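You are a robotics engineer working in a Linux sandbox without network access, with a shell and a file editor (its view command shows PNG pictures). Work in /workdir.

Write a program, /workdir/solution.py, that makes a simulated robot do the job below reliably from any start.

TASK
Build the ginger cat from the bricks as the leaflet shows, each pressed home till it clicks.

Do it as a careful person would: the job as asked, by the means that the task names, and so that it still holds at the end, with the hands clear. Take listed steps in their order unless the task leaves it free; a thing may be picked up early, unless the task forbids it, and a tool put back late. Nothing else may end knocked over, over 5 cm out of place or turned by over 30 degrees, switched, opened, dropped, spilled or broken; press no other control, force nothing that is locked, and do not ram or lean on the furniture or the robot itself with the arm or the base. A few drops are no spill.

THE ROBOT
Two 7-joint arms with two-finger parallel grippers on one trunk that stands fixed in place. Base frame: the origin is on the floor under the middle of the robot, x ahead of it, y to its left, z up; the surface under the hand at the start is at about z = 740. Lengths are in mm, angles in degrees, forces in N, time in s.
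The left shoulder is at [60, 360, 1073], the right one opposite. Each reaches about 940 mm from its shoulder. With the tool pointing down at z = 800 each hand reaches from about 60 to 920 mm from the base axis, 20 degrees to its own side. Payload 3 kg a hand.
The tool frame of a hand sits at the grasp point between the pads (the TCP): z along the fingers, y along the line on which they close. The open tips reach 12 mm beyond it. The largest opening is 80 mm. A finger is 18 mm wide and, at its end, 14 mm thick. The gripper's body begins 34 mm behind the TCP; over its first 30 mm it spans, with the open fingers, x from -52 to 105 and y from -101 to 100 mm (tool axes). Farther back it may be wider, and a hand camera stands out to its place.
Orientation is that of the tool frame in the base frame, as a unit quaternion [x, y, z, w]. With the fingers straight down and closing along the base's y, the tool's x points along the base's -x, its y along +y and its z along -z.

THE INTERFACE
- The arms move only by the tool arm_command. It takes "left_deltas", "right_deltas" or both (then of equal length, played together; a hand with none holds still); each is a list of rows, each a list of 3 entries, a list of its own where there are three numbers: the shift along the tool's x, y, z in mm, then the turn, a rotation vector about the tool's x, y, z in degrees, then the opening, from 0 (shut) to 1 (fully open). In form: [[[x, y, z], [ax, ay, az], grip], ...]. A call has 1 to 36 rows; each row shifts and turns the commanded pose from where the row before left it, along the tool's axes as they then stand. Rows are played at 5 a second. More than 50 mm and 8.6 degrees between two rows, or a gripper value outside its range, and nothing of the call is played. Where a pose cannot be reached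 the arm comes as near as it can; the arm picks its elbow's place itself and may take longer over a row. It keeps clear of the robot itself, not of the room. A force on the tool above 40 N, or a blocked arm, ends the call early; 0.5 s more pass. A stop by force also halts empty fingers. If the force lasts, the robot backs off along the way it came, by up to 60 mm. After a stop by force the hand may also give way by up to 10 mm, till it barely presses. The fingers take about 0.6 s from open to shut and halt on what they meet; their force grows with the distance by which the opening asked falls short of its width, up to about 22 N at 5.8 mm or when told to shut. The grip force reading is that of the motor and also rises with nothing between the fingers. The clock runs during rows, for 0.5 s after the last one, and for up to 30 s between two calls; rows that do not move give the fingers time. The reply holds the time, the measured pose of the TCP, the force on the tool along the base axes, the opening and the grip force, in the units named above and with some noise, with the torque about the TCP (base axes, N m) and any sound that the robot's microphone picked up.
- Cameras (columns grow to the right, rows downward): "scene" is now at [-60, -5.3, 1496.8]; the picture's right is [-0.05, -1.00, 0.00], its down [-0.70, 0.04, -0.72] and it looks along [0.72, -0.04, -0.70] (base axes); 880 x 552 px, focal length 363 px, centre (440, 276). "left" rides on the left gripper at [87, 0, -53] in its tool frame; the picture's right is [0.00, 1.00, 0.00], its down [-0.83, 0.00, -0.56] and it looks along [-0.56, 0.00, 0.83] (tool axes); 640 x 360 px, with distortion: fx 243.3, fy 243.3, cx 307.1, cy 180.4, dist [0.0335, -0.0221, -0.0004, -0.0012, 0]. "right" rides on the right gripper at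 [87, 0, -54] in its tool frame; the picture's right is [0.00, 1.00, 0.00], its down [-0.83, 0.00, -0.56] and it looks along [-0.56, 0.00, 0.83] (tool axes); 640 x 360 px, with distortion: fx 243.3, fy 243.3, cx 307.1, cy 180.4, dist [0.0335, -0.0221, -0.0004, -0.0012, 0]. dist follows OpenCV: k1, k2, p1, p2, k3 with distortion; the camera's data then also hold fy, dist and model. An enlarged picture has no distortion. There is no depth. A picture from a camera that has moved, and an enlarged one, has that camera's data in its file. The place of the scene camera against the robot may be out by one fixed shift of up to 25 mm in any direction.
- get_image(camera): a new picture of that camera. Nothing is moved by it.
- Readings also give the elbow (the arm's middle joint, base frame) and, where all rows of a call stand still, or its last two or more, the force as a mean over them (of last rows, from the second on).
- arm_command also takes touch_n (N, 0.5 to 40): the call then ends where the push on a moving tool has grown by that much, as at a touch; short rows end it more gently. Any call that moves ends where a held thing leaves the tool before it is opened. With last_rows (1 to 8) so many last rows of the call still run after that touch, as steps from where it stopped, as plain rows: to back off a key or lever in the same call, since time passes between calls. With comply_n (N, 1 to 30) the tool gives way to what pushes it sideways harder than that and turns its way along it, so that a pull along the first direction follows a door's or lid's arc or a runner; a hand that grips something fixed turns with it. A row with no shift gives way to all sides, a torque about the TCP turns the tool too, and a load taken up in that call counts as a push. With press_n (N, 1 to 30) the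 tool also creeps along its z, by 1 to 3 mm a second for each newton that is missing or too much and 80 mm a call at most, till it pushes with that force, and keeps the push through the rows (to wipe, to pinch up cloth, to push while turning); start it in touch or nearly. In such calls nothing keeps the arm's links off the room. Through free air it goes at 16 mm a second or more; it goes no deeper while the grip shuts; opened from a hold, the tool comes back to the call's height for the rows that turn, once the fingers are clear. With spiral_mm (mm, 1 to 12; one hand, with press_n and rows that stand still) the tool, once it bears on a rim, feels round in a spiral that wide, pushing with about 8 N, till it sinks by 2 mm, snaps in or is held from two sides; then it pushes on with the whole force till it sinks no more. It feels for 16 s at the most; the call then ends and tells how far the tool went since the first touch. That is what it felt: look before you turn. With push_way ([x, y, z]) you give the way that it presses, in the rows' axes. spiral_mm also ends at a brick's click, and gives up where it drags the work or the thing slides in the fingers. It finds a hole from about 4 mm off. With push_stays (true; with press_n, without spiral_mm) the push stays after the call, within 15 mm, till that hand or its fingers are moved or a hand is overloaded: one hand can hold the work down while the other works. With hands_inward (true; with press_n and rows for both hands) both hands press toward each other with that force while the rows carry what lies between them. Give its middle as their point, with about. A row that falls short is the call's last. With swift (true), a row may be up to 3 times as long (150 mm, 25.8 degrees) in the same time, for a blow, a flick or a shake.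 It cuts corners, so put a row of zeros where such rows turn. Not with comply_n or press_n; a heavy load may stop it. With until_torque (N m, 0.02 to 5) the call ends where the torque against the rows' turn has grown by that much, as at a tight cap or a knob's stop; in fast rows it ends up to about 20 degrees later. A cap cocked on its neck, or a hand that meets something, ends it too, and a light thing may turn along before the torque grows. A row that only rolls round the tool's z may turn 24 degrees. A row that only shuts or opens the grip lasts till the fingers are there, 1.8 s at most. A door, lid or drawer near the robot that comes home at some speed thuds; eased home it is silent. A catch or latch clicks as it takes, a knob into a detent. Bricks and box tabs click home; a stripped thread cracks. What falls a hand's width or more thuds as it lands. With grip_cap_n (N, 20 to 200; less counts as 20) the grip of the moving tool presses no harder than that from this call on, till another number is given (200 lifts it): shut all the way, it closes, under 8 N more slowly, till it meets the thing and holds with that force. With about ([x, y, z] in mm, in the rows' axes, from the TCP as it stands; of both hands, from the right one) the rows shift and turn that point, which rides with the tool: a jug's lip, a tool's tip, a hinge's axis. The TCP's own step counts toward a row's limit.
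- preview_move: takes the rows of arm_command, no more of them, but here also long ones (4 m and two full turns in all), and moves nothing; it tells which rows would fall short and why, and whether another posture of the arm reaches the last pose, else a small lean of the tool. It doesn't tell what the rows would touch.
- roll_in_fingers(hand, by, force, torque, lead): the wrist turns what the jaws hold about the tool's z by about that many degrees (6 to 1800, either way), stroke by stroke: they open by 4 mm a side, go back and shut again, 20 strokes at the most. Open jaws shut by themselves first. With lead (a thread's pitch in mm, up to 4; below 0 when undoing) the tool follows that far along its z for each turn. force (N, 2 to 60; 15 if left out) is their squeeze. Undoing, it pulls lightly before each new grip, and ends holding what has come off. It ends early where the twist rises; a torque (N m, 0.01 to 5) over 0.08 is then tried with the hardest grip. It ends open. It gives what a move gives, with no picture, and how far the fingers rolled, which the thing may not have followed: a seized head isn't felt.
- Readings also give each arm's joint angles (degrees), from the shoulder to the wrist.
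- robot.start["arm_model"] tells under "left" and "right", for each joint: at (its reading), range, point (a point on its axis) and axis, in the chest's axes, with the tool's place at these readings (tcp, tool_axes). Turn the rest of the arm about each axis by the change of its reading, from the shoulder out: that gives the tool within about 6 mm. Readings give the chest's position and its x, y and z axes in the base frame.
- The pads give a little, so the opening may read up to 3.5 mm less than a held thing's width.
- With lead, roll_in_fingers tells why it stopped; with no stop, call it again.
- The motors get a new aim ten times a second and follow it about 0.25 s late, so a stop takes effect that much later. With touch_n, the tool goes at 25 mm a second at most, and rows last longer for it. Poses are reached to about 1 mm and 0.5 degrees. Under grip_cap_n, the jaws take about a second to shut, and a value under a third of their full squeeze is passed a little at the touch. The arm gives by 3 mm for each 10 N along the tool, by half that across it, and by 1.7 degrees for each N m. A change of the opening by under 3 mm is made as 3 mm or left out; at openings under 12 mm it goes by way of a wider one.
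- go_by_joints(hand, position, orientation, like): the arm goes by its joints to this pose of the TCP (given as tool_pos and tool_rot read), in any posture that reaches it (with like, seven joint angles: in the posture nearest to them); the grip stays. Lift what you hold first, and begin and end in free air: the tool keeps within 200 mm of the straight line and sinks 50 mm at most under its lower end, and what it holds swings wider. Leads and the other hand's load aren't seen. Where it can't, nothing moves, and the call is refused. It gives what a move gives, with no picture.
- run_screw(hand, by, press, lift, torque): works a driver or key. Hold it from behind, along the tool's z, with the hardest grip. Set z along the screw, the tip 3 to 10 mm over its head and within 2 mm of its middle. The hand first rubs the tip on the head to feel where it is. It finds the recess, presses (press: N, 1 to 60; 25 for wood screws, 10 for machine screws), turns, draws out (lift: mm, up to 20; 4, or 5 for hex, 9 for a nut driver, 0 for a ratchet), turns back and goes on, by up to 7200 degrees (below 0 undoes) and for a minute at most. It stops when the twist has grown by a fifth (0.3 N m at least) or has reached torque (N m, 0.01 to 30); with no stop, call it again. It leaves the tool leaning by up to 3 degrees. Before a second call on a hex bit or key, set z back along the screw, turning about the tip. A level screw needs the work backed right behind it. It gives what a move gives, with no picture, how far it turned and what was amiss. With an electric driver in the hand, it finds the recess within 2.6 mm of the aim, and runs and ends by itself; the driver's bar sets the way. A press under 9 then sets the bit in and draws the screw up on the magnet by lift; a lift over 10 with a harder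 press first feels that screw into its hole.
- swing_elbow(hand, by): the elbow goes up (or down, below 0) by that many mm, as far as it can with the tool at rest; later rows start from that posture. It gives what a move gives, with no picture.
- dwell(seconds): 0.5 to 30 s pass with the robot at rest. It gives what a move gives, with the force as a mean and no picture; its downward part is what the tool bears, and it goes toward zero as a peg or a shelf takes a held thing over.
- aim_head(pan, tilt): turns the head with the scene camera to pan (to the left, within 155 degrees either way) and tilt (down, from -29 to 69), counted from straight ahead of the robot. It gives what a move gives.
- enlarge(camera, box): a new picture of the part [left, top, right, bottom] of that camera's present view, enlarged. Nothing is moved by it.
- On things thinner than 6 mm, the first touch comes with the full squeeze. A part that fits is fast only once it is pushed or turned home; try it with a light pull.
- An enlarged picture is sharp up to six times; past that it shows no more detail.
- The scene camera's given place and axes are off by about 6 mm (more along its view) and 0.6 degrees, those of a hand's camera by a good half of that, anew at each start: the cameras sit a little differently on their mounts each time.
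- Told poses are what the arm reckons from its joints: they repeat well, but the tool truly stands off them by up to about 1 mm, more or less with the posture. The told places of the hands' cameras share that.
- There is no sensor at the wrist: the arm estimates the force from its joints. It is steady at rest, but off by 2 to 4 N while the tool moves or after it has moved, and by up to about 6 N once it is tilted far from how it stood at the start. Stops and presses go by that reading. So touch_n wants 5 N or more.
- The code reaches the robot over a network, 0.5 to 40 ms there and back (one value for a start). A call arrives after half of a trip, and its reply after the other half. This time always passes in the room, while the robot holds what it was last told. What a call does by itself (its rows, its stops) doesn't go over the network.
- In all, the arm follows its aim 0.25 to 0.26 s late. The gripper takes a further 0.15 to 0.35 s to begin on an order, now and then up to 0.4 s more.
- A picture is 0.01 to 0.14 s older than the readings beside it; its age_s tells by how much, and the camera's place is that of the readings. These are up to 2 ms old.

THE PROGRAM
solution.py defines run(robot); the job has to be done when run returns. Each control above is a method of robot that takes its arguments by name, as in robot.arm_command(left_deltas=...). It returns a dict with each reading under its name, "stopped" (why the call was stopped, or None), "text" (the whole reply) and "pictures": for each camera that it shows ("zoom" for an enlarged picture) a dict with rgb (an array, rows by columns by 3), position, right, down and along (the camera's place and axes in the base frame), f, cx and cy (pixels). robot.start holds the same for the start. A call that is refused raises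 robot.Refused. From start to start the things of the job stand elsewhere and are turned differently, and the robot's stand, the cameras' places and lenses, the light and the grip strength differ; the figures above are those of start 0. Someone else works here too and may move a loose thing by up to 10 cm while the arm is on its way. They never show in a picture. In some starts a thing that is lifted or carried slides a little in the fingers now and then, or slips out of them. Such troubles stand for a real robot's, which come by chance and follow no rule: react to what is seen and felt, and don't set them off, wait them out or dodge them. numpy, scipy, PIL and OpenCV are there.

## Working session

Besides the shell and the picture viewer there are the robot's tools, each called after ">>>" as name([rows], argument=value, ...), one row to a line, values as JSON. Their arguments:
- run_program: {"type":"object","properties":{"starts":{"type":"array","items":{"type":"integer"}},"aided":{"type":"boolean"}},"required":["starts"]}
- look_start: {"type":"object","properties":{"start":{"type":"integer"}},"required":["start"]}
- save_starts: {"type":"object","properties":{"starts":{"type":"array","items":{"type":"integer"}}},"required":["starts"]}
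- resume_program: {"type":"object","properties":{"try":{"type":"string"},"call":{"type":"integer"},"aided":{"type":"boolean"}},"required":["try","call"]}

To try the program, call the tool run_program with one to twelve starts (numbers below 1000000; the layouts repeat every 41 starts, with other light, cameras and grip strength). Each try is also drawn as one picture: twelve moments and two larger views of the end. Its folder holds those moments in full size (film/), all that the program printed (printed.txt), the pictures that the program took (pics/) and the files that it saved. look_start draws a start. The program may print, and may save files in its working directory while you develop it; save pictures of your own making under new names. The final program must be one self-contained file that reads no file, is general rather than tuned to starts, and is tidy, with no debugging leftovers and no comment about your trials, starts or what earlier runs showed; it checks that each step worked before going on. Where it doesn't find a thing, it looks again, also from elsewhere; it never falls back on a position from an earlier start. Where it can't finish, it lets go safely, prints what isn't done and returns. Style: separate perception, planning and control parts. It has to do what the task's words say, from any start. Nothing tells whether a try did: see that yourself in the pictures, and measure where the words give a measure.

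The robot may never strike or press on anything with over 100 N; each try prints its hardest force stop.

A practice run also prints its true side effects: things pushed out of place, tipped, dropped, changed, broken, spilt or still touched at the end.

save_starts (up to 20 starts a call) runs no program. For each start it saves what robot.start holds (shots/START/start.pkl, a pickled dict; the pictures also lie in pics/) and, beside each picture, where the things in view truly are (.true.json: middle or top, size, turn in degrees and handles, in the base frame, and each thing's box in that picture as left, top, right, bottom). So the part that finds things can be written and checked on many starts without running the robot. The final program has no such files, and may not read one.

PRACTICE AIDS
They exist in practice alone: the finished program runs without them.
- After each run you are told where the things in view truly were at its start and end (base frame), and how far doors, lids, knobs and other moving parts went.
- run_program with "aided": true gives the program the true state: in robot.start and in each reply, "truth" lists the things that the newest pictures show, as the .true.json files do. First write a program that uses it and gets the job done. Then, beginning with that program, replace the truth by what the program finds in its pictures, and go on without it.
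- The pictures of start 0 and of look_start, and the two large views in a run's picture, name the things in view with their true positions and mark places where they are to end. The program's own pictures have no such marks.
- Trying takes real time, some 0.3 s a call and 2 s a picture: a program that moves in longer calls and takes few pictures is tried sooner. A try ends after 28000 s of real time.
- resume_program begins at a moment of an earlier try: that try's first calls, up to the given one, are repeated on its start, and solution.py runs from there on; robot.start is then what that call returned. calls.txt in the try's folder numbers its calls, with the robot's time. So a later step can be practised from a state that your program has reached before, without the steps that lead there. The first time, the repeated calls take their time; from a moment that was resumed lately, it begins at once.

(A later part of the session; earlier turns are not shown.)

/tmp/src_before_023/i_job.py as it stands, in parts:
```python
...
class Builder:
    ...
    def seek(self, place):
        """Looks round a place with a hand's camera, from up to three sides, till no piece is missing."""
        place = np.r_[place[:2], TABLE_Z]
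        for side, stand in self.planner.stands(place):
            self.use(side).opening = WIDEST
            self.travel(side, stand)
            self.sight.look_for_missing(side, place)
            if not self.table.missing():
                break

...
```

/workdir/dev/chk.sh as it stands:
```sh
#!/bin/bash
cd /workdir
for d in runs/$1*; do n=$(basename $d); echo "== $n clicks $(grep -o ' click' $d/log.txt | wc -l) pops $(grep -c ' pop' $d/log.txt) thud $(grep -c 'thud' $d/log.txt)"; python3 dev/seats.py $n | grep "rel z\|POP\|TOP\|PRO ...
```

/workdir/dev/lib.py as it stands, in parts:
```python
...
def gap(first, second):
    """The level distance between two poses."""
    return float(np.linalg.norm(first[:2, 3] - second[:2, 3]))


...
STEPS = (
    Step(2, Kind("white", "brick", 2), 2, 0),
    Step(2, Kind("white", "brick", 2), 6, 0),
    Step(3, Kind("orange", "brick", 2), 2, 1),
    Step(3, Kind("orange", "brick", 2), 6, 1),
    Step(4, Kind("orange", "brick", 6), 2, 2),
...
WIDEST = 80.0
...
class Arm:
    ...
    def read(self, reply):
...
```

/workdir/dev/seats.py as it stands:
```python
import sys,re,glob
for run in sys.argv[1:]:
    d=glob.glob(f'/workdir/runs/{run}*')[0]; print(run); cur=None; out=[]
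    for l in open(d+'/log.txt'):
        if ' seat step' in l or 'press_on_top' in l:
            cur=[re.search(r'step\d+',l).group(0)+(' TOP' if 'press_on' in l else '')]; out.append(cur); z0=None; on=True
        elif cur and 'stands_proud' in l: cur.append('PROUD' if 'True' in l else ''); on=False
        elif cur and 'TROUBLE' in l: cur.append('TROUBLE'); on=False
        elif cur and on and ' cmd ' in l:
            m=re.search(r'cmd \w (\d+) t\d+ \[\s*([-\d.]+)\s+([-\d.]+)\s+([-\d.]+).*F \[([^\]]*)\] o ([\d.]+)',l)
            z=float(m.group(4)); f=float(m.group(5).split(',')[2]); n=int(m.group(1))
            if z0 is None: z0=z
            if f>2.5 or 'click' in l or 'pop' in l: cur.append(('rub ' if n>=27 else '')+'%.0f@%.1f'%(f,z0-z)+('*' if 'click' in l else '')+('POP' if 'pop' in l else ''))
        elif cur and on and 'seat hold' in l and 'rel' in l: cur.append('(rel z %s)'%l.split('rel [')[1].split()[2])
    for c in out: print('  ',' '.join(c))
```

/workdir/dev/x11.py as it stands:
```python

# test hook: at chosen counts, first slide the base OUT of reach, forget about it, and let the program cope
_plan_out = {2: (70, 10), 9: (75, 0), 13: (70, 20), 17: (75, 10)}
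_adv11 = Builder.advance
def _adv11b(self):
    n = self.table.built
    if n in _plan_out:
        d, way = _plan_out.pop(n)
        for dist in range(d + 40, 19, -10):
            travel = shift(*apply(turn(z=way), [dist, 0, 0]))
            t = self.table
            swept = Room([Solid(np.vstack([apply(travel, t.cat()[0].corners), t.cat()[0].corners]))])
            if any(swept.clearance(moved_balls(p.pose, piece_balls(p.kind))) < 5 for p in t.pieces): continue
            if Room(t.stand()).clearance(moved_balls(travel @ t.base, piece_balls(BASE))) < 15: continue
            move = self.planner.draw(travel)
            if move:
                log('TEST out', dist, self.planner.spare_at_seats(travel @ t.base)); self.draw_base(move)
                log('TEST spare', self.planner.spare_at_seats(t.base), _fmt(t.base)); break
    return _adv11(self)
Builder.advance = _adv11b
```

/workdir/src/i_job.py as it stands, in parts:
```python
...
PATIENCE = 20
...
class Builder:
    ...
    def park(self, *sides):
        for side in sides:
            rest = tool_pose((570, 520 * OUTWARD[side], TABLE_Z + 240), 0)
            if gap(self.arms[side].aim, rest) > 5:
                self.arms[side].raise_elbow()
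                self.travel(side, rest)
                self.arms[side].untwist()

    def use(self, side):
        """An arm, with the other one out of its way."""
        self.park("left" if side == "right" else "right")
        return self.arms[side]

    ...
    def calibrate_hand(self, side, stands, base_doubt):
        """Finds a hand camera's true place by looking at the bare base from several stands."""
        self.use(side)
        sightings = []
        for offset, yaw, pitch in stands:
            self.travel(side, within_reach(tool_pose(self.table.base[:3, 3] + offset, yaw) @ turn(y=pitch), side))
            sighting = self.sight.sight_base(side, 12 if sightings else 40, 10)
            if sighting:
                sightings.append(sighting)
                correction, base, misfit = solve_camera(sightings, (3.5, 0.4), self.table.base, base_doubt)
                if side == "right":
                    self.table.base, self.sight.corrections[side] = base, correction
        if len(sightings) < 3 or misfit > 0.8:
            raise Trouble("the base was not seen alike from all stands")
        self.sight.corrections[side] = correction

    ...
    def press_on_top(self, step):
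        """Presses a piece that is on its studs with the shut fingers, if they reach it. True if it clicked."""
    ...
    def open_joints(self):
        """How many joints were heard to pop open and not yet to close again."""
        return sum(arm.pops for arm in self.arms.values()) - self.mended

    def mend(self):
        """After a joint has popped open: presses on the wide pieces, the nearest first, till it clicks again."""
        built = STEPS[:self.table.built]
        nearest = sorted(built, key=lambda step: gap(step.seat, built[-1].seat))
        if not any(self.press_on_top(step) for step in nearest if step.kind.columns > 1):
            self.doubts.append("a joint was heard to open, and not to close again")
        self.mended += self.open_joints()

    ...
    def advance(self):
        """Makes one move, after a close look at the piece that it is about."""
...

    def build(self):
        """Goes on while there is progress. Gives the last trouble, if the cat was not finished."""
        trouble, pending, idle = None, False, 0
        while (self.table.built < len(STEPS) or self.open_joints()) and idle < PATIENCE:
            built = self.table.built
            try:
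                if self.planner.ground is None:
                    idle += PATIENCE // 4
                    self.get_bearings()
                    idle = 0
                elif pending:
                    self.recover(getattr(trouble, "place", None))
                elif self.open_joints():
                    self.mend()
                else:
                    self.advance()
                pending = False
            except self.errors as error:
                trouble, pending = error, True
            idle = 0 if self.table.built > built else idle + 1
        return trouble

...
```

```bash
cd /workdir && python3 - <<'E'
p='/workdir/src/i_job.py'; s=open(p).read()
s=s.replace('''        """After a joint has popped open: presses on the wide pieces, the nearest first, till it clicks again."""
        built = STEPS[:self.table.built]
        nearest = sorted(built, key=lambda step: gap(step.seat, built[-1].seat))
        if not any(self.press_on_top(step) for step in nearest if step.kind.columns > 1):
''','''        """After a joint has popped open: presses on the pieces, wide and near ones first, till it clicks again."""
        built = STEPS[:self.table.built]
        likeliest = sorted(built, key=lambda step: (step.kind.columns == 1, gap(step.seat, built[-1].seat)))
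        if not any(self.press_on_top(step) for step in likeliest):
''')
s=s.replace('''        self.use(side)
        sightings = []
''','''        self.use(side).opening = WIDEST
        sightings = []
''')
s=s.replace('''    def build(self):
''','''    def done(self):
        return self.table.built == len(STEPS) and not self.open_joints()

    def build(self):
''')
s=s.replace('''        while (self.table.built < len(STEPS) or self.open_joints()) and idle < PATIENCE:''','''        while not self.done() and idle < PATIENCE:''')
s=s.replace('''                    self.advance()
                pending = False
''','''                    self.advance()
                pending = False
                if self.done():
                    self.park(*self.arms)
''')
open(p,'w').write(s)
E
awk 'length>120' src/*.py; dev/build.sh dev/x11.py
```

```text
(no output)
```

>>> run_program(starts=[8,14,29,2], aided=false)

```text
start 8: the program ran to its end; ended at 789 s after 466 calls; force stops 0; side effects: none; picture: runs/034_start8/film.png
truly, at the start (base frame, mm): green base plate middle [758.0, -73.0, 745.0], turned -63.0 degrees; white two-by-two brick middle [714.0, -268.0, 752.0], turned 55.0 degrees; white two-by-two brick middle [776.0, -383.0, 752.0], turned -119.0 degrees; orange two-by-two brick middle [726.0, -453.0, 752.0], turned -102.0 degrees; orange two-by-two brick middle [896.0, 88.0, 752.0], turned -71.0 degrees; orange two-by-six brick middle [859.0, -338.0, 752.0], turned 66.0 degrees; orange two-by-three brick middle [623.0, 13.0, 752.0], turned -124.0 degrees; brown two-by-two brick middle [864.0, -228.0, 752.0], turned -98.0 degrees; white two-by-two brick middle [592.0, -340.0, 752.0], turned 100.0 degrees; orange two-by-two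 building tile middle [650.0, -369.0, 743.0], turned 96.0 degrees; red two-by-two building plate middle [784.0, -315.0, 745.0], turned -102.0 degrees; brown one-by-two brick middle [610.0, -226.0, 752.0], turned -114.0 degrees; white two-by-four brick middle [840.0, 214.0, 752.0], turned -88.0 degrees; orange one-by-two brick middle [679.0, 61.0, 752.0], turned -96.0 degrees; orange two-by-two brick middle [828.0, 64.0, 752.0], turned 112.0 degrees; green one-by-two brick middle [700.0, 124.0, 752.0], turned -80.0 degrees
truly, at the end (base frame, mm): green base plate middle [769.0, -100.0, 745.0], turned -52.0 degrees; white two-by-two brick middle [749.0, -75.0, 758.0], turned 128.0 degrees; white two-by-two brick middle [788.0, -125.0, 758.0], turned -52.0 degrees; orange two-by-two brick middle [749.0, -75.0, 777.0], turned -52.0 degrees; orange two-by-two brick middle [925.0, 79.0, 752.0], turned -156.0 degrees; orange two-by-six brick middle [769.0, -100.0, 797.0], turned 128.0 degrees; orange two-by-three brick middle [744.0, -69.0, 816.0], turned -52.0 degrees; brown two-by-two brick middle [769.0, -100.0, 816.0], turned -52.0 degrees; white two-by-two brick middle [788.0, -125.0, 816.0], turned 128.0 degrees; orange two-by-two building tile middle [759.0, -88.0, 827.0], turned 128.0 degrees; red two-by-two building plate middle [788.0, -125.0, 829.0], turned -52.0 degrees; brown one-by-two brick middle [734.0, -56.0, 835.0], turned 38.0 degrees; white two-by-four brick middle [788.0, -125.0, 841.0], turned -52.0 degrees; orange one-by-two brick middle [679.0, 61.0, 752.0], turned -96.0 degrees; orange two-by-two brick middle [789.0, -125.0, 777.0], turned -142.0 degrees; green one-by-two brick middle [700.0, 124.0, 752.0], turned -80.0 degrees
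Not done: 8 pieces, from the orange 2x2 brick of step 8 on.
Last trouble: there is no way to take the orange 2x2 brick

start 14: the program ran to its end; ended at 1160 s after 621 calls; force stops 0; side effects: none; picture: runs/034_start14/film.png
truly, at the start (base frame, mm): green base plate middle [788.0, -127.0, 745.0], turned -72.0 degrees; white two-by-two brick middle [682.0, -213.0, 752.0], turned 101.0 degrees; white two-by-two brick middle [795.0, -364.0, 752.0], turned -95.0 degrees; orange two-by-two brick middle [596.0, -346.0, 752.0], turned -76.0 degrees; orange two-by-two brick middle [785.0, -1.0, 752.0], turned -85.0 degrees; orange two-by-six brick middle [853.0, -356.0, 752.0], turned 86.0 degrees; orange two-by-three brick middle [615.0, -42.0, 752.0], turned -70.0 degrees; brown two-by-two brick middle [781.0, -305.0, 752.0], turned -99.0 degrees; white two-by-two brick middle [719.0, -275.0, 752.0], turned 97.0 degrees; orange two-by-two building tile middle [701.0, -447.0, 743.0], turned 78.0 degrees; red two-by-two building plate middle [615.0, -248.0, 745.0], turned -109.0 degrees; brown one-by-two brick middle [652.0, -160.0, 752.0], turned -103.0 degrees; white two-by-four brick middle [861.0, 174.0, 752.0], turned -63.0 degrees; orange one-by-two brick middle [599.0, 61.0, 752.0], turned -123.0 degrees; orange two-by-two brick middle [701.0, 197.0, 752.0], turned 105.0 degrees; green one-by-two brick middle [709.0, 71.0, 752.0], turned -90.0 degrees
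truly, at the end (base frame, mm): green base plate middle [785.0, -146.0, 745.0], turned -63.0 degrees; white two-by-two brick middle [771.0, -117.0, 758.0], turned 117.0 degrees; white two-by-two brick middle [800.0, -174.0, 816.0], turned -63.0 degrees; orange two-by-two brick middle [771.0, -117.0, 777.0], turned -63.0 degrees; orange two-by-two brick middle [800.0, -174.0, 777.0], turned -63.0 degrees; orange two-by-six brick middle [785.0, -146.0, 797.0], turned 117.0 degrees; orange two-by-three brick middle [767.0, -110.0, 816.0], turned -63.0 degrees; brown two-by-two brick middle [785.0, -146.0, 816.0], turned -63.0 degrees; white two-by-two brick middle [800.0, -174.0, 758.0], turned 117.0 degrees; orange two-by-two building tile middle [778.0, -132.0, 827.0], turned 117.0 degrees; red two-by-two building plate middle [800.0, -174.0, 829.0], turned -63.0 degrees; brown one-by-two brick middle [759.0, -96.0, 835.0], turned 27.0 degrees; white two-by-four brick middle [800.0, -174.0, 841.0], turned 117.0 degrees; orange one-by-two brick middle [759.0, -96.0, 854.0], turned 27.0 degrees; orange two-by-two brick middle [800.0, -175.0, 861.0], turned 117.0 degrees; green one-by-two brick middle [789.0, -153.0, 861.0], turned 27.0 degrees
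The cat is built.

start 29: the program ran to its end; ended at 1045 s after 569 calls; force stops 0; side effects: none; picture: runs/034_start29/film.png
truly, at the start (base frame, mm): green base plate middle [746.0, -78.0, 745.0], turned -105.0 degrees; white two-by-two brick middle [641.0, -201.0, 752.0], turned 85.0 degrees; white two-by-two brick middle [740.0, -421.0, 752.0], turned -90.0 degrees; orange two-by-two brick middle [590.0, -351.0, 752.0], turned -112.0 degrees; orange two-by-two brick middle [777.0, 78.0, 752.0], turned -99.0 degrees; orange two-by-six brick middle [809.0, -368.0, 752.0], turned 100.0 degrees; orange two-by-three brick middle [618.0, -26.0, 752.0], turned -78.0 degrees; brown two-by-two brick middle [707.0, -226.0, 752.0], turned -85.0 degrees; white two-by-two brick middle [756.0, -279.0, 752.0], turned 81.0 degrees; orange two-by-two building tile middle [650.0, -378.0, 743.0], turned 116.0 degrees; red two-by-two building plate middle [783.0, -219.0, 745.0], turned -59.0 degrees; brown one-by-two brick middle [577.0, -155.0, 752.0], turned -111.0 degrees; white two-by-four brick middle [846.0, 92.0, 752.0], turned -80.0 degrees; orange one-by-two brick middle [652.0, 67.0, 752.0], turned -106.0 degrees; orange two-by-two brick middle [724.0, 142.0, 752.0], turned 130.0 degrees; green one-by-two brick middle [600.0, 74.0, 752.0], turned -82.0 degrees
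truly, at the end (base frame, mm): green base plate middle [789.0, -96.0, 745.0], turned -94.0 degrees; white two-by-two brick middle [792.0, -64.0, 758.0], turned 86.0 degrees; white two-by-two brick middle [787.0, -128.0, 816.0], turned -94.0 degrees; orange two-by-two brick middle [792.0, -64.0, 777.0], turned -94.0 degrees; orange two-by-two brick middle [787.0, -128.0, 777.0], turned -94.0 degrees; orange two-by-six brick middle [789.0, -96.0, 797.0], turned 86.0 degrees; orange two-by-three brick middle [792.0, -56.0, 816.0], turned -94.0 degrees; brown two-by-two brick middle [789.0, -96.0, 816.0], turned -94.0 degrees; white two-by-two brick middle [787.0, -128.0, 758.0], turned 86.0 degrees; orange two-by-two building tile middle [790.0, -80.0, 827.0], turned 176.0 degrees; red two-by-two building plate middle [787.0, -128.0, 829.0], turned -94.0 degrees; brown one-by-two brick middle [793.0, -41.0, 835.0], turned -4.0 degrees; white two-by-four brick middle [787.0, -128.0, 841.0], turned -94.0 degrees; orange one-by-two brick middle [793.0, -41.0, 854.0], turned -4.0 degrees; orange two-by-two brick middle [787.0, -129.0, 861.0], turned -94.0 degrees; green one-by-two brick middle [789.0, -105.0, 861.0], turned -4.0 degrees
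The cat is built.

start 2: the program ran to its end; ended at 1139 s after 619 calls; force stops 0; side effects: none; picture: runs/034_start2/film.png
truly, at the start (base frame, mm): green base plate middle [750.0, -90.0, 745.0], turned -86.0 degrees; white two-by-two brick middle [606.0, -138.0, 752.0], turned 81.0 degrees; white two-by-two brick middle [777.0, -316.0, 752.0], turned -70.0 degrees; orange two-by-two brick middle [576.0, -370.0, 752.0], turned -84.0 degrees; orange two-by-two brick middle [799.0, 73.0, 752.0], turned -50.0 degrees; orange two-by-six brick middle [874.0, -241.0, 752.0], turned 56.0 degrees; orange two-by-three brick middle [652.0, 9.0, 752.0], turned -112.0 degrees; brown two-by-two brick middle [756.0, -249.0, 752.0], turned -93.0 degrees; white two-by-two brick middle [602.0, -254.0, 752.0], turned 85.0 degrees; orange two-by-two building tile middle [712.0, -434.0, 743.0], turned 66.0 degrees; red two-by-two building plate middle [634.0, -329.0, 745.0], turned -105.0 degrees; brown one-by-two brick middle [708.0, -271.0, 752.0], turned -83.0 degrees; white two-by-four brick middle [726.0, 177.0, 752.0], turned -91.0 degrees; orange one-by-two brick middle [597.0, 20.0, 752.0], turned -67.0 degrees; orange two-by-two brick middle [865.0, 184.0, 752.0], turned 68.0 degrees; green one-by-two brick middle [576.0, 150.0, 752.0], turned -74.0 degrees
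truly, at the end (base frame, mm): green base plate middle [803.0, -133.0, 745.0], turned -83.0 degrees; white two-by-two brick middle [800.0, -102.0, 758.0], turned 97.0 degrees; white two-by-two brick middle [807.0, -165.0, 816.0], turned 7.0 degrees; orange two-by-two brick middle [800.0, -102.0, 777.0], turned -83.0 degrees; orange two-by-two brick middle [807.0, -165.0, 777.0], turned 7.0 degrees; orange two-by-six brick middle [803.0, -133.0, 797.0], turned 97.0 degrees; orange two-by-three brick middle [799.0, -94.0, 816.0], turned -83.0 degrees; brown two-by-two brick middle [804.0, -133.0, 816.0], turned -83.0 degrees; white two-by-two brick middle [807.0, -165.0, 758.0], turned 97.0 degrees; orange two-by-two building tile middle [802.0, -118.0, 827.0], turned 97.0 degrees; red two-by-two building plate middle [807.0, -165.0, 829.0], turned -83.0 degrees; brown one-by-two brick middle [797.0, -78.0, 835.0], turned 7.0 degrees; white two-by-four brick middle [807.0, -165.0, 841.0], turned -83.0 degrees; orange one-by-two brick middle [797.0, -78.0, 854.0], turned 7.0 degrees; orange two-by-two brick middle [807.0, -165.0, 861.0], turned 97.0 degrees; green one-by-two brick middle [810.0, -189.0, 861.0], turned 7.0 degrees
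The cat is built.
```

```bash
cd /workdir; dev/chk.sh 034 | grep -v "step.* TOP$" | cut -c1-200; grep -H "TEST\|draw_base" runs/034_*/log.txt | cut -c1-260
```

```text
== 034_start14 clicks 20 pops 0 thud 0
[416] TROUBLE the orange 1x2 brick is no longer there [597.66 60.86 740. ]
== 034_start2 clicks 20 pops 0 thud 0
   step11 rub 4@0.0 10@0.1 (rel z 3.63) rub 5@1.2 7@4.1* 13@4.2 
== 034_start29 clicks 20 pops 0 thud 0
   step10 rub 4@0.0 11@0.2 (rel z 3.81) rub 6@-0.1 10@2.6* 19@2.7 
[140] TROUBLE the fingers met something by the orange 2x6 brick [ 825.23 -371.37 740. ]
== 034_start8 clicks 12 pops 0 thud 0
[44] TROUBLE the fingers missed the orange 2x2 brick [894.1 87.56 740. ]
[385] TROUBLE there is no way to take the orange 2x2 brick
[394] TROUBLE there is no way to take the orange 2x2 brick
[402] TROUBLE there is no way to take the orange 2x2 brick
[410] TROUBLE there is no way to take the orange 2x2 brick
[418] TROUBLE there is no way to take the orange 2x2 brick
[426] TROUBLE there is no way to take the orange 2x2 brick
[434] TROUBLE there is no way to take the orange 2x2 brick
[442] TROUBLE there is no way to take the orange 2x2 brick
[450] TROUBLE there is no way to take the orange 2x2 brick
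[458] TROUBLE there is no way to take the orange 2x2 brick
runs/034_start14/log.txt:[65] TEST out 90 -50.78556739275359
runs/034_start14/log.txt:[65] draw_base <draw <green 6x10 plate [ 784.21 -126.48  740.5   -70.93   -0.09   -0.17] 0.00> <grasp right [ 759.18 -135.15  762.75   19.07    4.9   -14.18] open 0 cost 12.0> end [ 847.81 -119.53  762.75   19.07    4.9   -14.18]>
runs/034_start14/log.txt:[82] TEST spare -47.92857723422685 [ 872.79 -111.39  740.    -72.96   -0.     -0.  ]
runs/034_start14/log.txt:[82] draw_base <draw <green 6x10 plate [ 872.79 -111.39  740.    -72.96   -0.     -0.  ] 0.00> <grasp right [ 847.44 -119.16  762.11   17.04    4.4   -14.34] open 0 cost 12.0> end [ 770.17 -139.87  762.11   17.04    4.4   -14.34]>
runs/034_start14/log.txt:[251] TEST out 75 -41.979203844939775
runs/034_start14/log.txt:[251] draw_base <draw <green 6x10 plate [ 789.18 -128.98  740.62  -64.97   -0.04    0.1 ] 0.00> <grasp right [ 760.89 -142.19  763.69  205.03   13.96  -29.9 ] open 0 cost 17.4> end [ 835.89 -142.19  763.69  205.03   13.96  -29.9 ]>
runs/034_start14/log.txt:[269] TEST spare -42.07945523144508 [ 861.78 -126.53  740.    -63.57   -0.     -0.  ]
runs/034_start14/log.txt:[269] draw_base <draw <green 6x10 plate [ 861.78 -126.53  740.    -63.57   -0.     -0.  ] 0.00> <grasp right [ 833.84 -140.42  763.1   206.43   14.69  -29.55] open 0 cost 17.4> end [ 766.23 -158.54  763.1   206.43   14.69  -29.55]>
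runs/034_start14/log.txt:[379] TEST out 80 -52.363509926280585
runs/034_start14/log.txt:[379] draw_base <draw <green 6x10 plate [ 793.63 -145.31  740.55  -62.89   -0.07   -0.13] 0.00> <grasp right [ 802.15 -177.07  870.76   27.11    6.83  -13.35] open 44 cost 54.7> end [ 877.33 -149.7   870.76   27.11    6.83  -13.35]>
runs/034_start14/log.txt:[396] TEST spare -52.534551725677034 [ 868.98 -117.94  740.55  -62.89   -0.07   -0.13]
runs/034_start14/log.txt:[396] draw_base <draw <green 6x10 plate [ 868.98 -117.94  740.55  -62.89   -0.07   -0.13] 0.00> <grasp right [ 877.5  -149.7   870.76  207.11    6.83  -13.35] open 44 cost 54.7> end [ 800.23 -170.41  870.76  207.11    6.83  -13.35]>
runs/034_start14/log.txt:[509] TEST out 75 -44.151150829826065
runs/034_start14/log.txt:[509] draw_base <draw <green 6x10 plate [ 788.69 -140.34  740.1   -62.07    0.08   -0.18] 0.00> <grasp right [ 796.44 -172.3   846.14  207.93   18.73  -35.34] open 76 cost 67.9> end [ 870.3  -159.28  846.14  207.93   18.73  -35.34]>
runs/034_start14/log.txt:[527] TEST spare -44.61339363069692 [ 863.14 -127.84  740.1   -62.07    0.08   -0.18]
runs/034_start14/log.txt:[527] draw_base <draw <green 6x10 plate [ 863.14 -127.84  740.1   -62.07    0.08   -0.18] 0.00> <grasp right [ 870.9  -159.8   846.14  207.93   18.73  -35.34] open 76 cost 67.9> end [ 793.63 -180.51  846.14  207.93   18.73  -35.34]>
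runs/034_start2/log.txt:[65] TEST out 110 -59.82015036631162
runs/034_start2/log.txt:[65] draw_base <draw <green 6x10 plate [749.15 -89.06 740.14 -85.42  -0.06   0.09] 0.00> <grasp right [722.71 -91.19 762.23   4.58   1.2  -14.95] open 0 cost 12.0> end [831.04 -72.09 762.23   4.58   1.2  -14.95]>
runs/034_start2/log.txt:[82] TEST spare -58.06421731524836 [857.54 -68.61 740.   -82.24  -0.    -0.  ]
runs/034_start2/log.txt:[82] draw_base <draw <green 6x10 plate [857.54 -68.61 740.   -82.24  -0.    -0.  ] 0.00> <grasp right [831.27 -72.19 762.11   7.76   2.03 -14.86] open 0 cost 12.0> end [ 753.33 -117.19  762.11    7.76    2.03  -14.86]>
runs/034_start2/log.txt:[239] TEST out 115 -70.47893154508779
runs/034_start2/log.txt:[239] draw_base <draw <green 6x10 plate [ 775.04 -113.68  740.2   -81.95    0.07    0.11] 0.00> <grasp right [ 744.12 -118.04  763.27  188.05    4.62  -32.67] open 0 cost 17.4> end [ 859.12 -118.04  763.27  188.05    4.62  -32.67]>
runs/034_start2/log.txt:[256] TEST spare -74.40150945757773 [ 890.8  -114.34  740.    -84.95   -0.     -0.  ]
runs/034_start2/log.txt:[256] draw_base <draw <green 6x10 plate [ 890.8  -114.34  740.    -84.95   -0.     -0.  ] 0.00> <grasp right [ 859.72 -117.09  763.1   185.05    2.9   -32.87] open 0 cost 17.4> end [ 753.47 -145.56  763.1   185.05    2.9   -32.87]>
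runs/034_start2/log.txt:[386] TEST out 110 -70.55117475658369
runs/034_start2/log.txt:[386] draw_base <draw <green 6x10 plate [ 781.22 -143.27  740.18  -84.69    0.      0.14] 0.00> <grasp right [ 776.76 -175.82  870.45  185.31    1.39  -14.94] open 44 cost 54.5> end [ 880.13 -138.19  870.45  185.31    1.39  -14.94]>
runs/034_start2/log.txt:[404] TEST spare -70.77855679156107 [ 884.76 -105.46  740.18  -84.69    0.      0.14]
runs/034_start2/log.txt:[404] draw_base <draw <green 6x10 plate [ 884.76 -105.46  740.18  -84.69    0.      0.14] 0.00> <grasp right [ 880.3  -138.    870.45  185.31    1.39  -14.94] open 44 cost 54.5> end [ 783.71 -163.88  870.45  185.31    1.39  -14.94]>
runs/034_start2/log.txt:[499] TEST out 115 -71.6440551853583
runs/034_start2/log.txt:[499] draw_base <draw <green 6x10 plate [ 788.53 -129.36  739.68  -83.64    0.12    0.06] 0.00> <grasp right [ 783.58 -161.9   845.75  186.36    4.43  -39.75] open 76 cost 67.7> end [ 896.83 -141.93  845.75  186.36    4.43  -39.75]>
runs/034_start2/log.txt:[517] TEST spare -71.22908327269022 [ 901.45 -109.77  739.68  -83.64    0.12    0.06]
runs/034_start2/log.txt:[517] draw_base <draw <green 6x10 plate [ 901.45 -109.77  739.68  -83.64    0.12    0.06] 0.00> <grasp right [ 896.5  -142.3   845.75  186.36    4.43  -39.75] open 76 cost 67.7> end [ 799.91 -168.18  845.75  186.36    4.43  -39.75]>
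runs/034_start29/log.txt:[64] TEST out 50 -19.12461827386437
runs/034_start29/log.txt:[64] draw_base <draw <green 6x10 plate [ 743.69  -77.45  740.35 -104.67    0.     -0.12] 0.00> <grasp right [712.76 -69.35 760.65 -14.67  -0.    -0.  ] open 0 cost 0.0> end [762.   -60.66 760.65 -14.67  -0.    -0.  ]>
runs/034_start29/log.txt:[77] TEST spare -16.773156554170896 [793.68 -65.65 740.   -99.88   0.     0.  ]
runs/034_start29/log.txt:[77] draw_base <draw <green 6x10 plate [793.68 -65.65 740.   -99.88   0.     0.  ] 0.00> <grasp right [762.15 -60.16 760.2   -9.88  -0.    -0.  ] open 0 cost 0.0> end [718.85 -85.16 760.2   -9.88  -0.    -0.  ]>
runs/034_start29/log.txt:[239] TEST out 45 -1.3076849610015415
runs/034_start29/log.txt:[239] draw_base <draw <green 6x10 plate [744.11 -88.3  740.13 -98.17  -0.05   0.08] 0.00> <grasp left [ 713.2   -83.87  763.22 -188.17   -4.69  -32.67] open 0 cost 17.4> end [ 758.2   -83.87  763.22 -188.17   -4.69  -32.67]>
runs/034_start29/log.txt:[254] TEST spare -0.7873081595125768 [788.5  -88.23 740.13 -98.17  -0.05   0.08]
runs/034_start29/log.txt:[254] draw_base <draw <green 6x10 plate [788.5  -88.23 740.13 -98.17  -0.05   0.08] 0.00> <grasp left [ 757.6   -83.8   763.22 -188.17   -4.69  -32.67] open 0 cost 17.4> end [ 731.62  -98.8   763.22 -188.17   -4.69  -32.67]>
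runs/034_start29/log.txt:[369] TEST out 40 -7.421564973140903
runs/034_start29/log.txt:[369] draw_base <draw <green 6x10 plate [758.96 -96.6  740.42 -95.21  -0.14   0.1 ] 0.00> <grasp right [ 755.82 -128.73  862.68   84.79    0.     -0.  ] open 44 cost 33.2> end [ 793.41 -115.05  862.68   84.79    0.     -0.  ]>
runs/034_start29/log.txt:[382] TEST spare -7.270273095822063 [796.54 -83.27 740.42 -95.21  -0.14   0.1 ]
runs/034_start29/log.txt:[382] draw_base <draw <green 6x10 plate [796.54 -83.27 740.42 -95.21  -0.14   0.1 ] 0.00> <grasp right [ 793.4  -115.4   862.68   84.79    0.     -0.  ] open 44 cost 33.2> end [ 758.76 -135.4   862.68   84.79    0.     -0.  ]>
runs/034_start29/log.txt:[476] TEST out 35 30.71899925261539
runs/034_start29/log.txt:[476] draw_base <draw <green 6x10 plate [ 758.41 -105.17  739.75  -94.28    0.06   -0.13] 0.00> <grasp right [ 756.29 -136.98  862.13   85.72    0.     -0.  ] open 44 cost 33.2> end [ 790.76 -130.9   862.13   85.72    0.     -0.  ]>
runs/034_start29/log.txt:[490] TEST spare 30.55456863798588 [792.92 -98.7  739.75 -94.28   0.06  -0.13]
runs/034_start8/log.txt:[89] TEST out 110 -64.6800468132094
runs/034_start8/log.txt:[89] draw_base <draw <green 6x10 plate [756.   -71.08 740.02 -62.66  -0.17  -0.03] 0.00> <grasp right [732.47 -83.28 762.18  27.34   6.89 -13.32] open 0 cost 12.0> end [840.8  -64.18 762.18  27.34   6.89 -13.32]>
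runs/034_start8/log.txt:[108] TEST spare -61.22838572198725 [865.37 -53.18 740.   -67.11   0.    -0.  ]
runs/034_start8/log.txt:[108] draw_base <draw <green 6x10 plate [865.37 -53.18 740.   -67.11   0.    -0.  ] 0.00> <grasp right [840.94 -63.5  762.11  22.89   5.84 -13.82] open 0 cost 12.0> end [754.01 -86.79 762.11  22.89   5.84 -13.82]>
runs/034_start8/log.txt:[286] TEST out 115 -82.68452672860587
runs/034_start8/log.txt:[286] draw_base <draw <green 6x10 plate [773.55 -72.64 740.18 -61.32  -0.05   0.09] 0.00> <grasp right [746.16 -87.63 763.26 208.68  15.84 -28.95] open 0 cost 17.4> end [861.16 -87.63 763.26 208.68  15.84 -28.95]>
runs/034_start8/log.txt:[304] TEST spare -90.07656641379276 [884.59 -68.33 740.   -51.59  -0.    -0.  ]
runs/034_start8/log.txt:[304] draw_base <draw <green 6x10 plate [884.59 -68.33 740.   -51.59  -0.    -0.  ] 0.00> <grasp left [858.37 -35.25 820.44 -51.59 -32.91 -26.09] open 44 cost 54.2> end [742.46 -66.31 820.44 -51.59 -32.91 -26.09]>
```

```bash
cd /workdir && grep -n "CHECKPOINT\|carry <\|push <\|TROUBLE\|draw_base\|look_at_piece\|read_stray -> <" runs/034_start8/log.txt | grep -v set_down | cut -c1-280 | tail -70
```

```text
59:[34] CHECKPOINT advance 0
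65:[38]   look_at_piece -> <orange 2x2 brick [894.1   87.56 740.    18.92   0.    -0.  ] 0.85>
66:[38] carry <carry <orange 2x2 brick [894.1   87.56 740.    18.92   0.    -0.  ] 0.85> <grasp left [877.75  89.01 762.29  -5.08  -2.3  -25.9 ] open 54 cost 45.2> end [604.76 132.18 762.6   -5.08  -2.3  -25.9 ]>
78:[44] TROUBLE the fingers missed the orange 2x2 brick [894.1   87.56 740.  ]
108:[55] CHECKPOINT advance 0
111:[57]   look_at_piece -> <white 2x2 brick [ 713.18 -268.37  740.     55.07    0.     -0.  ] 0.84>
144:[72] CHECKPOINT advance 1
148:[75]   look_at_piece -> <white 2x2 brick [ 775.93 -382.61  740.     60.94    0.     -0.  ] 0.70>
180:[89] draw_base <draw <green 6x10 plate [756.   -71.08 740.02 -62.66  -0.17  -0.03] 0.00> <grasp right [732.47 -83.28 762.18  27.34   6.89 -13.32] open 0 cost 12.0> end [840.8  -64.18 762.18  27.34   6.89 -13.32]>
221:[108] CHECKPOINT advance 2
222:[108] draw_base <draw <green 6x10 plate [865.37 -53.18 740.   -67.11   0.    -0.  ] 0.00> <grasp right [840.94 -63.5  762.11  22.89   5.84 -13.82] open 0 cost 12.0> end [754.01 -86.79 762.11  22.89   5.84 -13.82]>
262:[127] CHECKPOINT advance 2
265:[129]   look_at_piece -> <orange 2x2 brick [ 725.34 -453.46  740.     77.78    0.     -0.  ] 0.83>
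298:[144] CHECKPOINT advance 3
305:[149]   look_at_piece -> <orange 2x2 brick [827.45  63.41 740.    21.84   0.     0.  ] 0.78>
306:[149] carry <carry <orange 2x2 brick [827.45  63.41 740.    21.84   0.     0.  ] 0.78> <grasp left [826.65  63.09 755.51  21.84   5.58 -13.92] open 44 cost 10.7> end [620.32 130.41 755.81  21.84   5.58 -13.92]>
324:[158] CHECKPOINT advance 3
329:[161]   look_at_piece -> <orange 2x2 brick [622.18 129.92 740.    21.88   0.    -0.  ] 0.81>
362:[176] CHECKPOINT advance 4
367:[180]   look_at_piece -> <orange 2x6 brick [ 858.66 -337.51  740.     65.62   -0.     -0.  ] 0.80>
368:[180] carry <carry <orange 2x6 brick [ 858.66 -337.51  740.     65.62   -0.     -0.  ] 0.80> <grasp right [ 858.31 -338.29  755.51   65.62   13.66   -6.19] open 44 cost 10.7> end [ 770.76 -425.05  755.81   65.62   13.66   -6.19]>
386:[189] CHECKPOINT advance 4
389:[191]   look_at_piece -> <orange 2x6 brick [ 770.48 -424.06  740.     65.45    0.     -0.  ] 0.83>
422:[206] CHECKPOINT advance 5
426:[209]   look_at_piece -> <white 2x2 brick [ 591.84 -340.02  740.     10.3     0.      0.  ] 0.84>
459:[224] CHECKPOINT advance 6
463:[227]   look_at_piece -> <brown 2x2 brick [ 863.61 -228.34  740.     82.35   -0.     -0.  ] 0.77>
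464:[227] carry <carry <brown 2x2 brick [ 863.61 -228.34  740.     82.35   -0.     -0.  ] 0.77> <grasp right [ 869.01 -229.06  755.51  172.35   -2.    -14.87] open 44 cost 14.4> end [ 821.51 -230.    755.81  172.35   -2.    -14.87]>
482:[236] CHECKPOINT advance 6
485:[238]   look_at_piece -> <brown 2x2 brick [ 815.95 -228.85  740.     82.42    0.     -0.  ] 0.79>
518:[253] CHECKPOINT advance 7
521:[255]   look_at_piece -> <orange 2x3 brick [622.05  12.57 740.    56.23   0.    -0.  ] 0.85>
552:[269] CHECKPOINT advance 8
555:[271]   look_at_piece -> <red 2x2 plate [ 783.32 -315.3   740.     77.88   -0.     -0.  ] 0.78>
589:[286] draw_base <draw <green 6x10 plate [773.55 -72.64 740.18 -61.32  -0.05   0.09] 0.00> <grasp right [746.16 -87.63 763.26 208.68  15.84 -28.95] open 0 cost 17.4> end [861.16 -87.63 763.26 208.68  15.84 -28.95]>
622:[304] CHECKPOINT advance 9
623:[304] draw_base <draw <green 6x10 plate [884.59 -68.33 740.   -51.59  -0.    -0.  ] 0.00> <grasp left [858.37 -35.25 820.44 -51.59 -32.91 -26.09] open 44 cost 54.2> end [742.46 -66.31 820.44 -51.59 -32.91 -26.09]>
655:[322] CHECKPOINT advance 9
658:[324]   look_at_piece -> <orange 2x2 tile [ 649.62 -369.1   740.      5.64    0.      0.  ] 0.89>
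691:[339] CHECKPOINT advance 10
696:[342]   look_at_piece -> <white 2x4 brick [839.55 214.61 740.    92.04   0.    -0.  ] 0.81>
697:[342] carry <carry <white 2x4 brick [839.55 214.61 740.    92.04   0.    -0.  ] 0.81> <grasp left [839.55 214.61 759.6  -87.96  -0.    -0.  ] open 44 cost 9.2> end [621.12 -19.27 759.9  -87.96  -0.    -0.  ]>
713:[349] CHECKPOINT advance 10
718:[352]   look_at_piece -> <white 2x4 brick [618.96 -19.42 740.    92.33   0.    -0.  ] 0.85>
751:[367] CHECKPOINT advance 11
754:[369]   look_at_piece -> <brown 1x2 brick [ 608.75 -225.5   740.    155.16   -0.     -0.  ] 0.75>
789:[385] CHECKPOINT advance 12
790:[385] TROUBLE there is no way to take the orange 2x2 brick
804:[394] CHECKPOINT advance 12
805:[394] TROUBLE there is no way to take the orange 2x2 brick
817:[402] CHECKPOINT advance 12
818:[402] TROUBLE there is no way to take the orange 2x2 brick
830:[410] CHECKPOINT advance 12
831:[410] TROUBLE there is no way to take the orange 2x2 brick
843:[418] CHECKPOINT advance 12
844:[418] TROUBLE there is no way to take the orange 2x2 brick
856:[426] CHECKPOINT advance 12
857:[426] TROUBLE there is no way to take the orange 2x2 brick
869:[434] CHECKPOINT advance 12
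870:[434] TROUBLE there is no way to take the orange 2x2 brick
882:[442] CHECKPOINT advance 12
883:[442] TROUBLE there is no way to take the orange 2x2 brick
895:[450] CHECKPOINT advance 12
896:[450] TROUBLE there is no way to take the orange 2x2 brick
908:[458] CHECKPOINT advance 12
909:[458] TROUBLE there is no way to take the orange 2x2 brick
```

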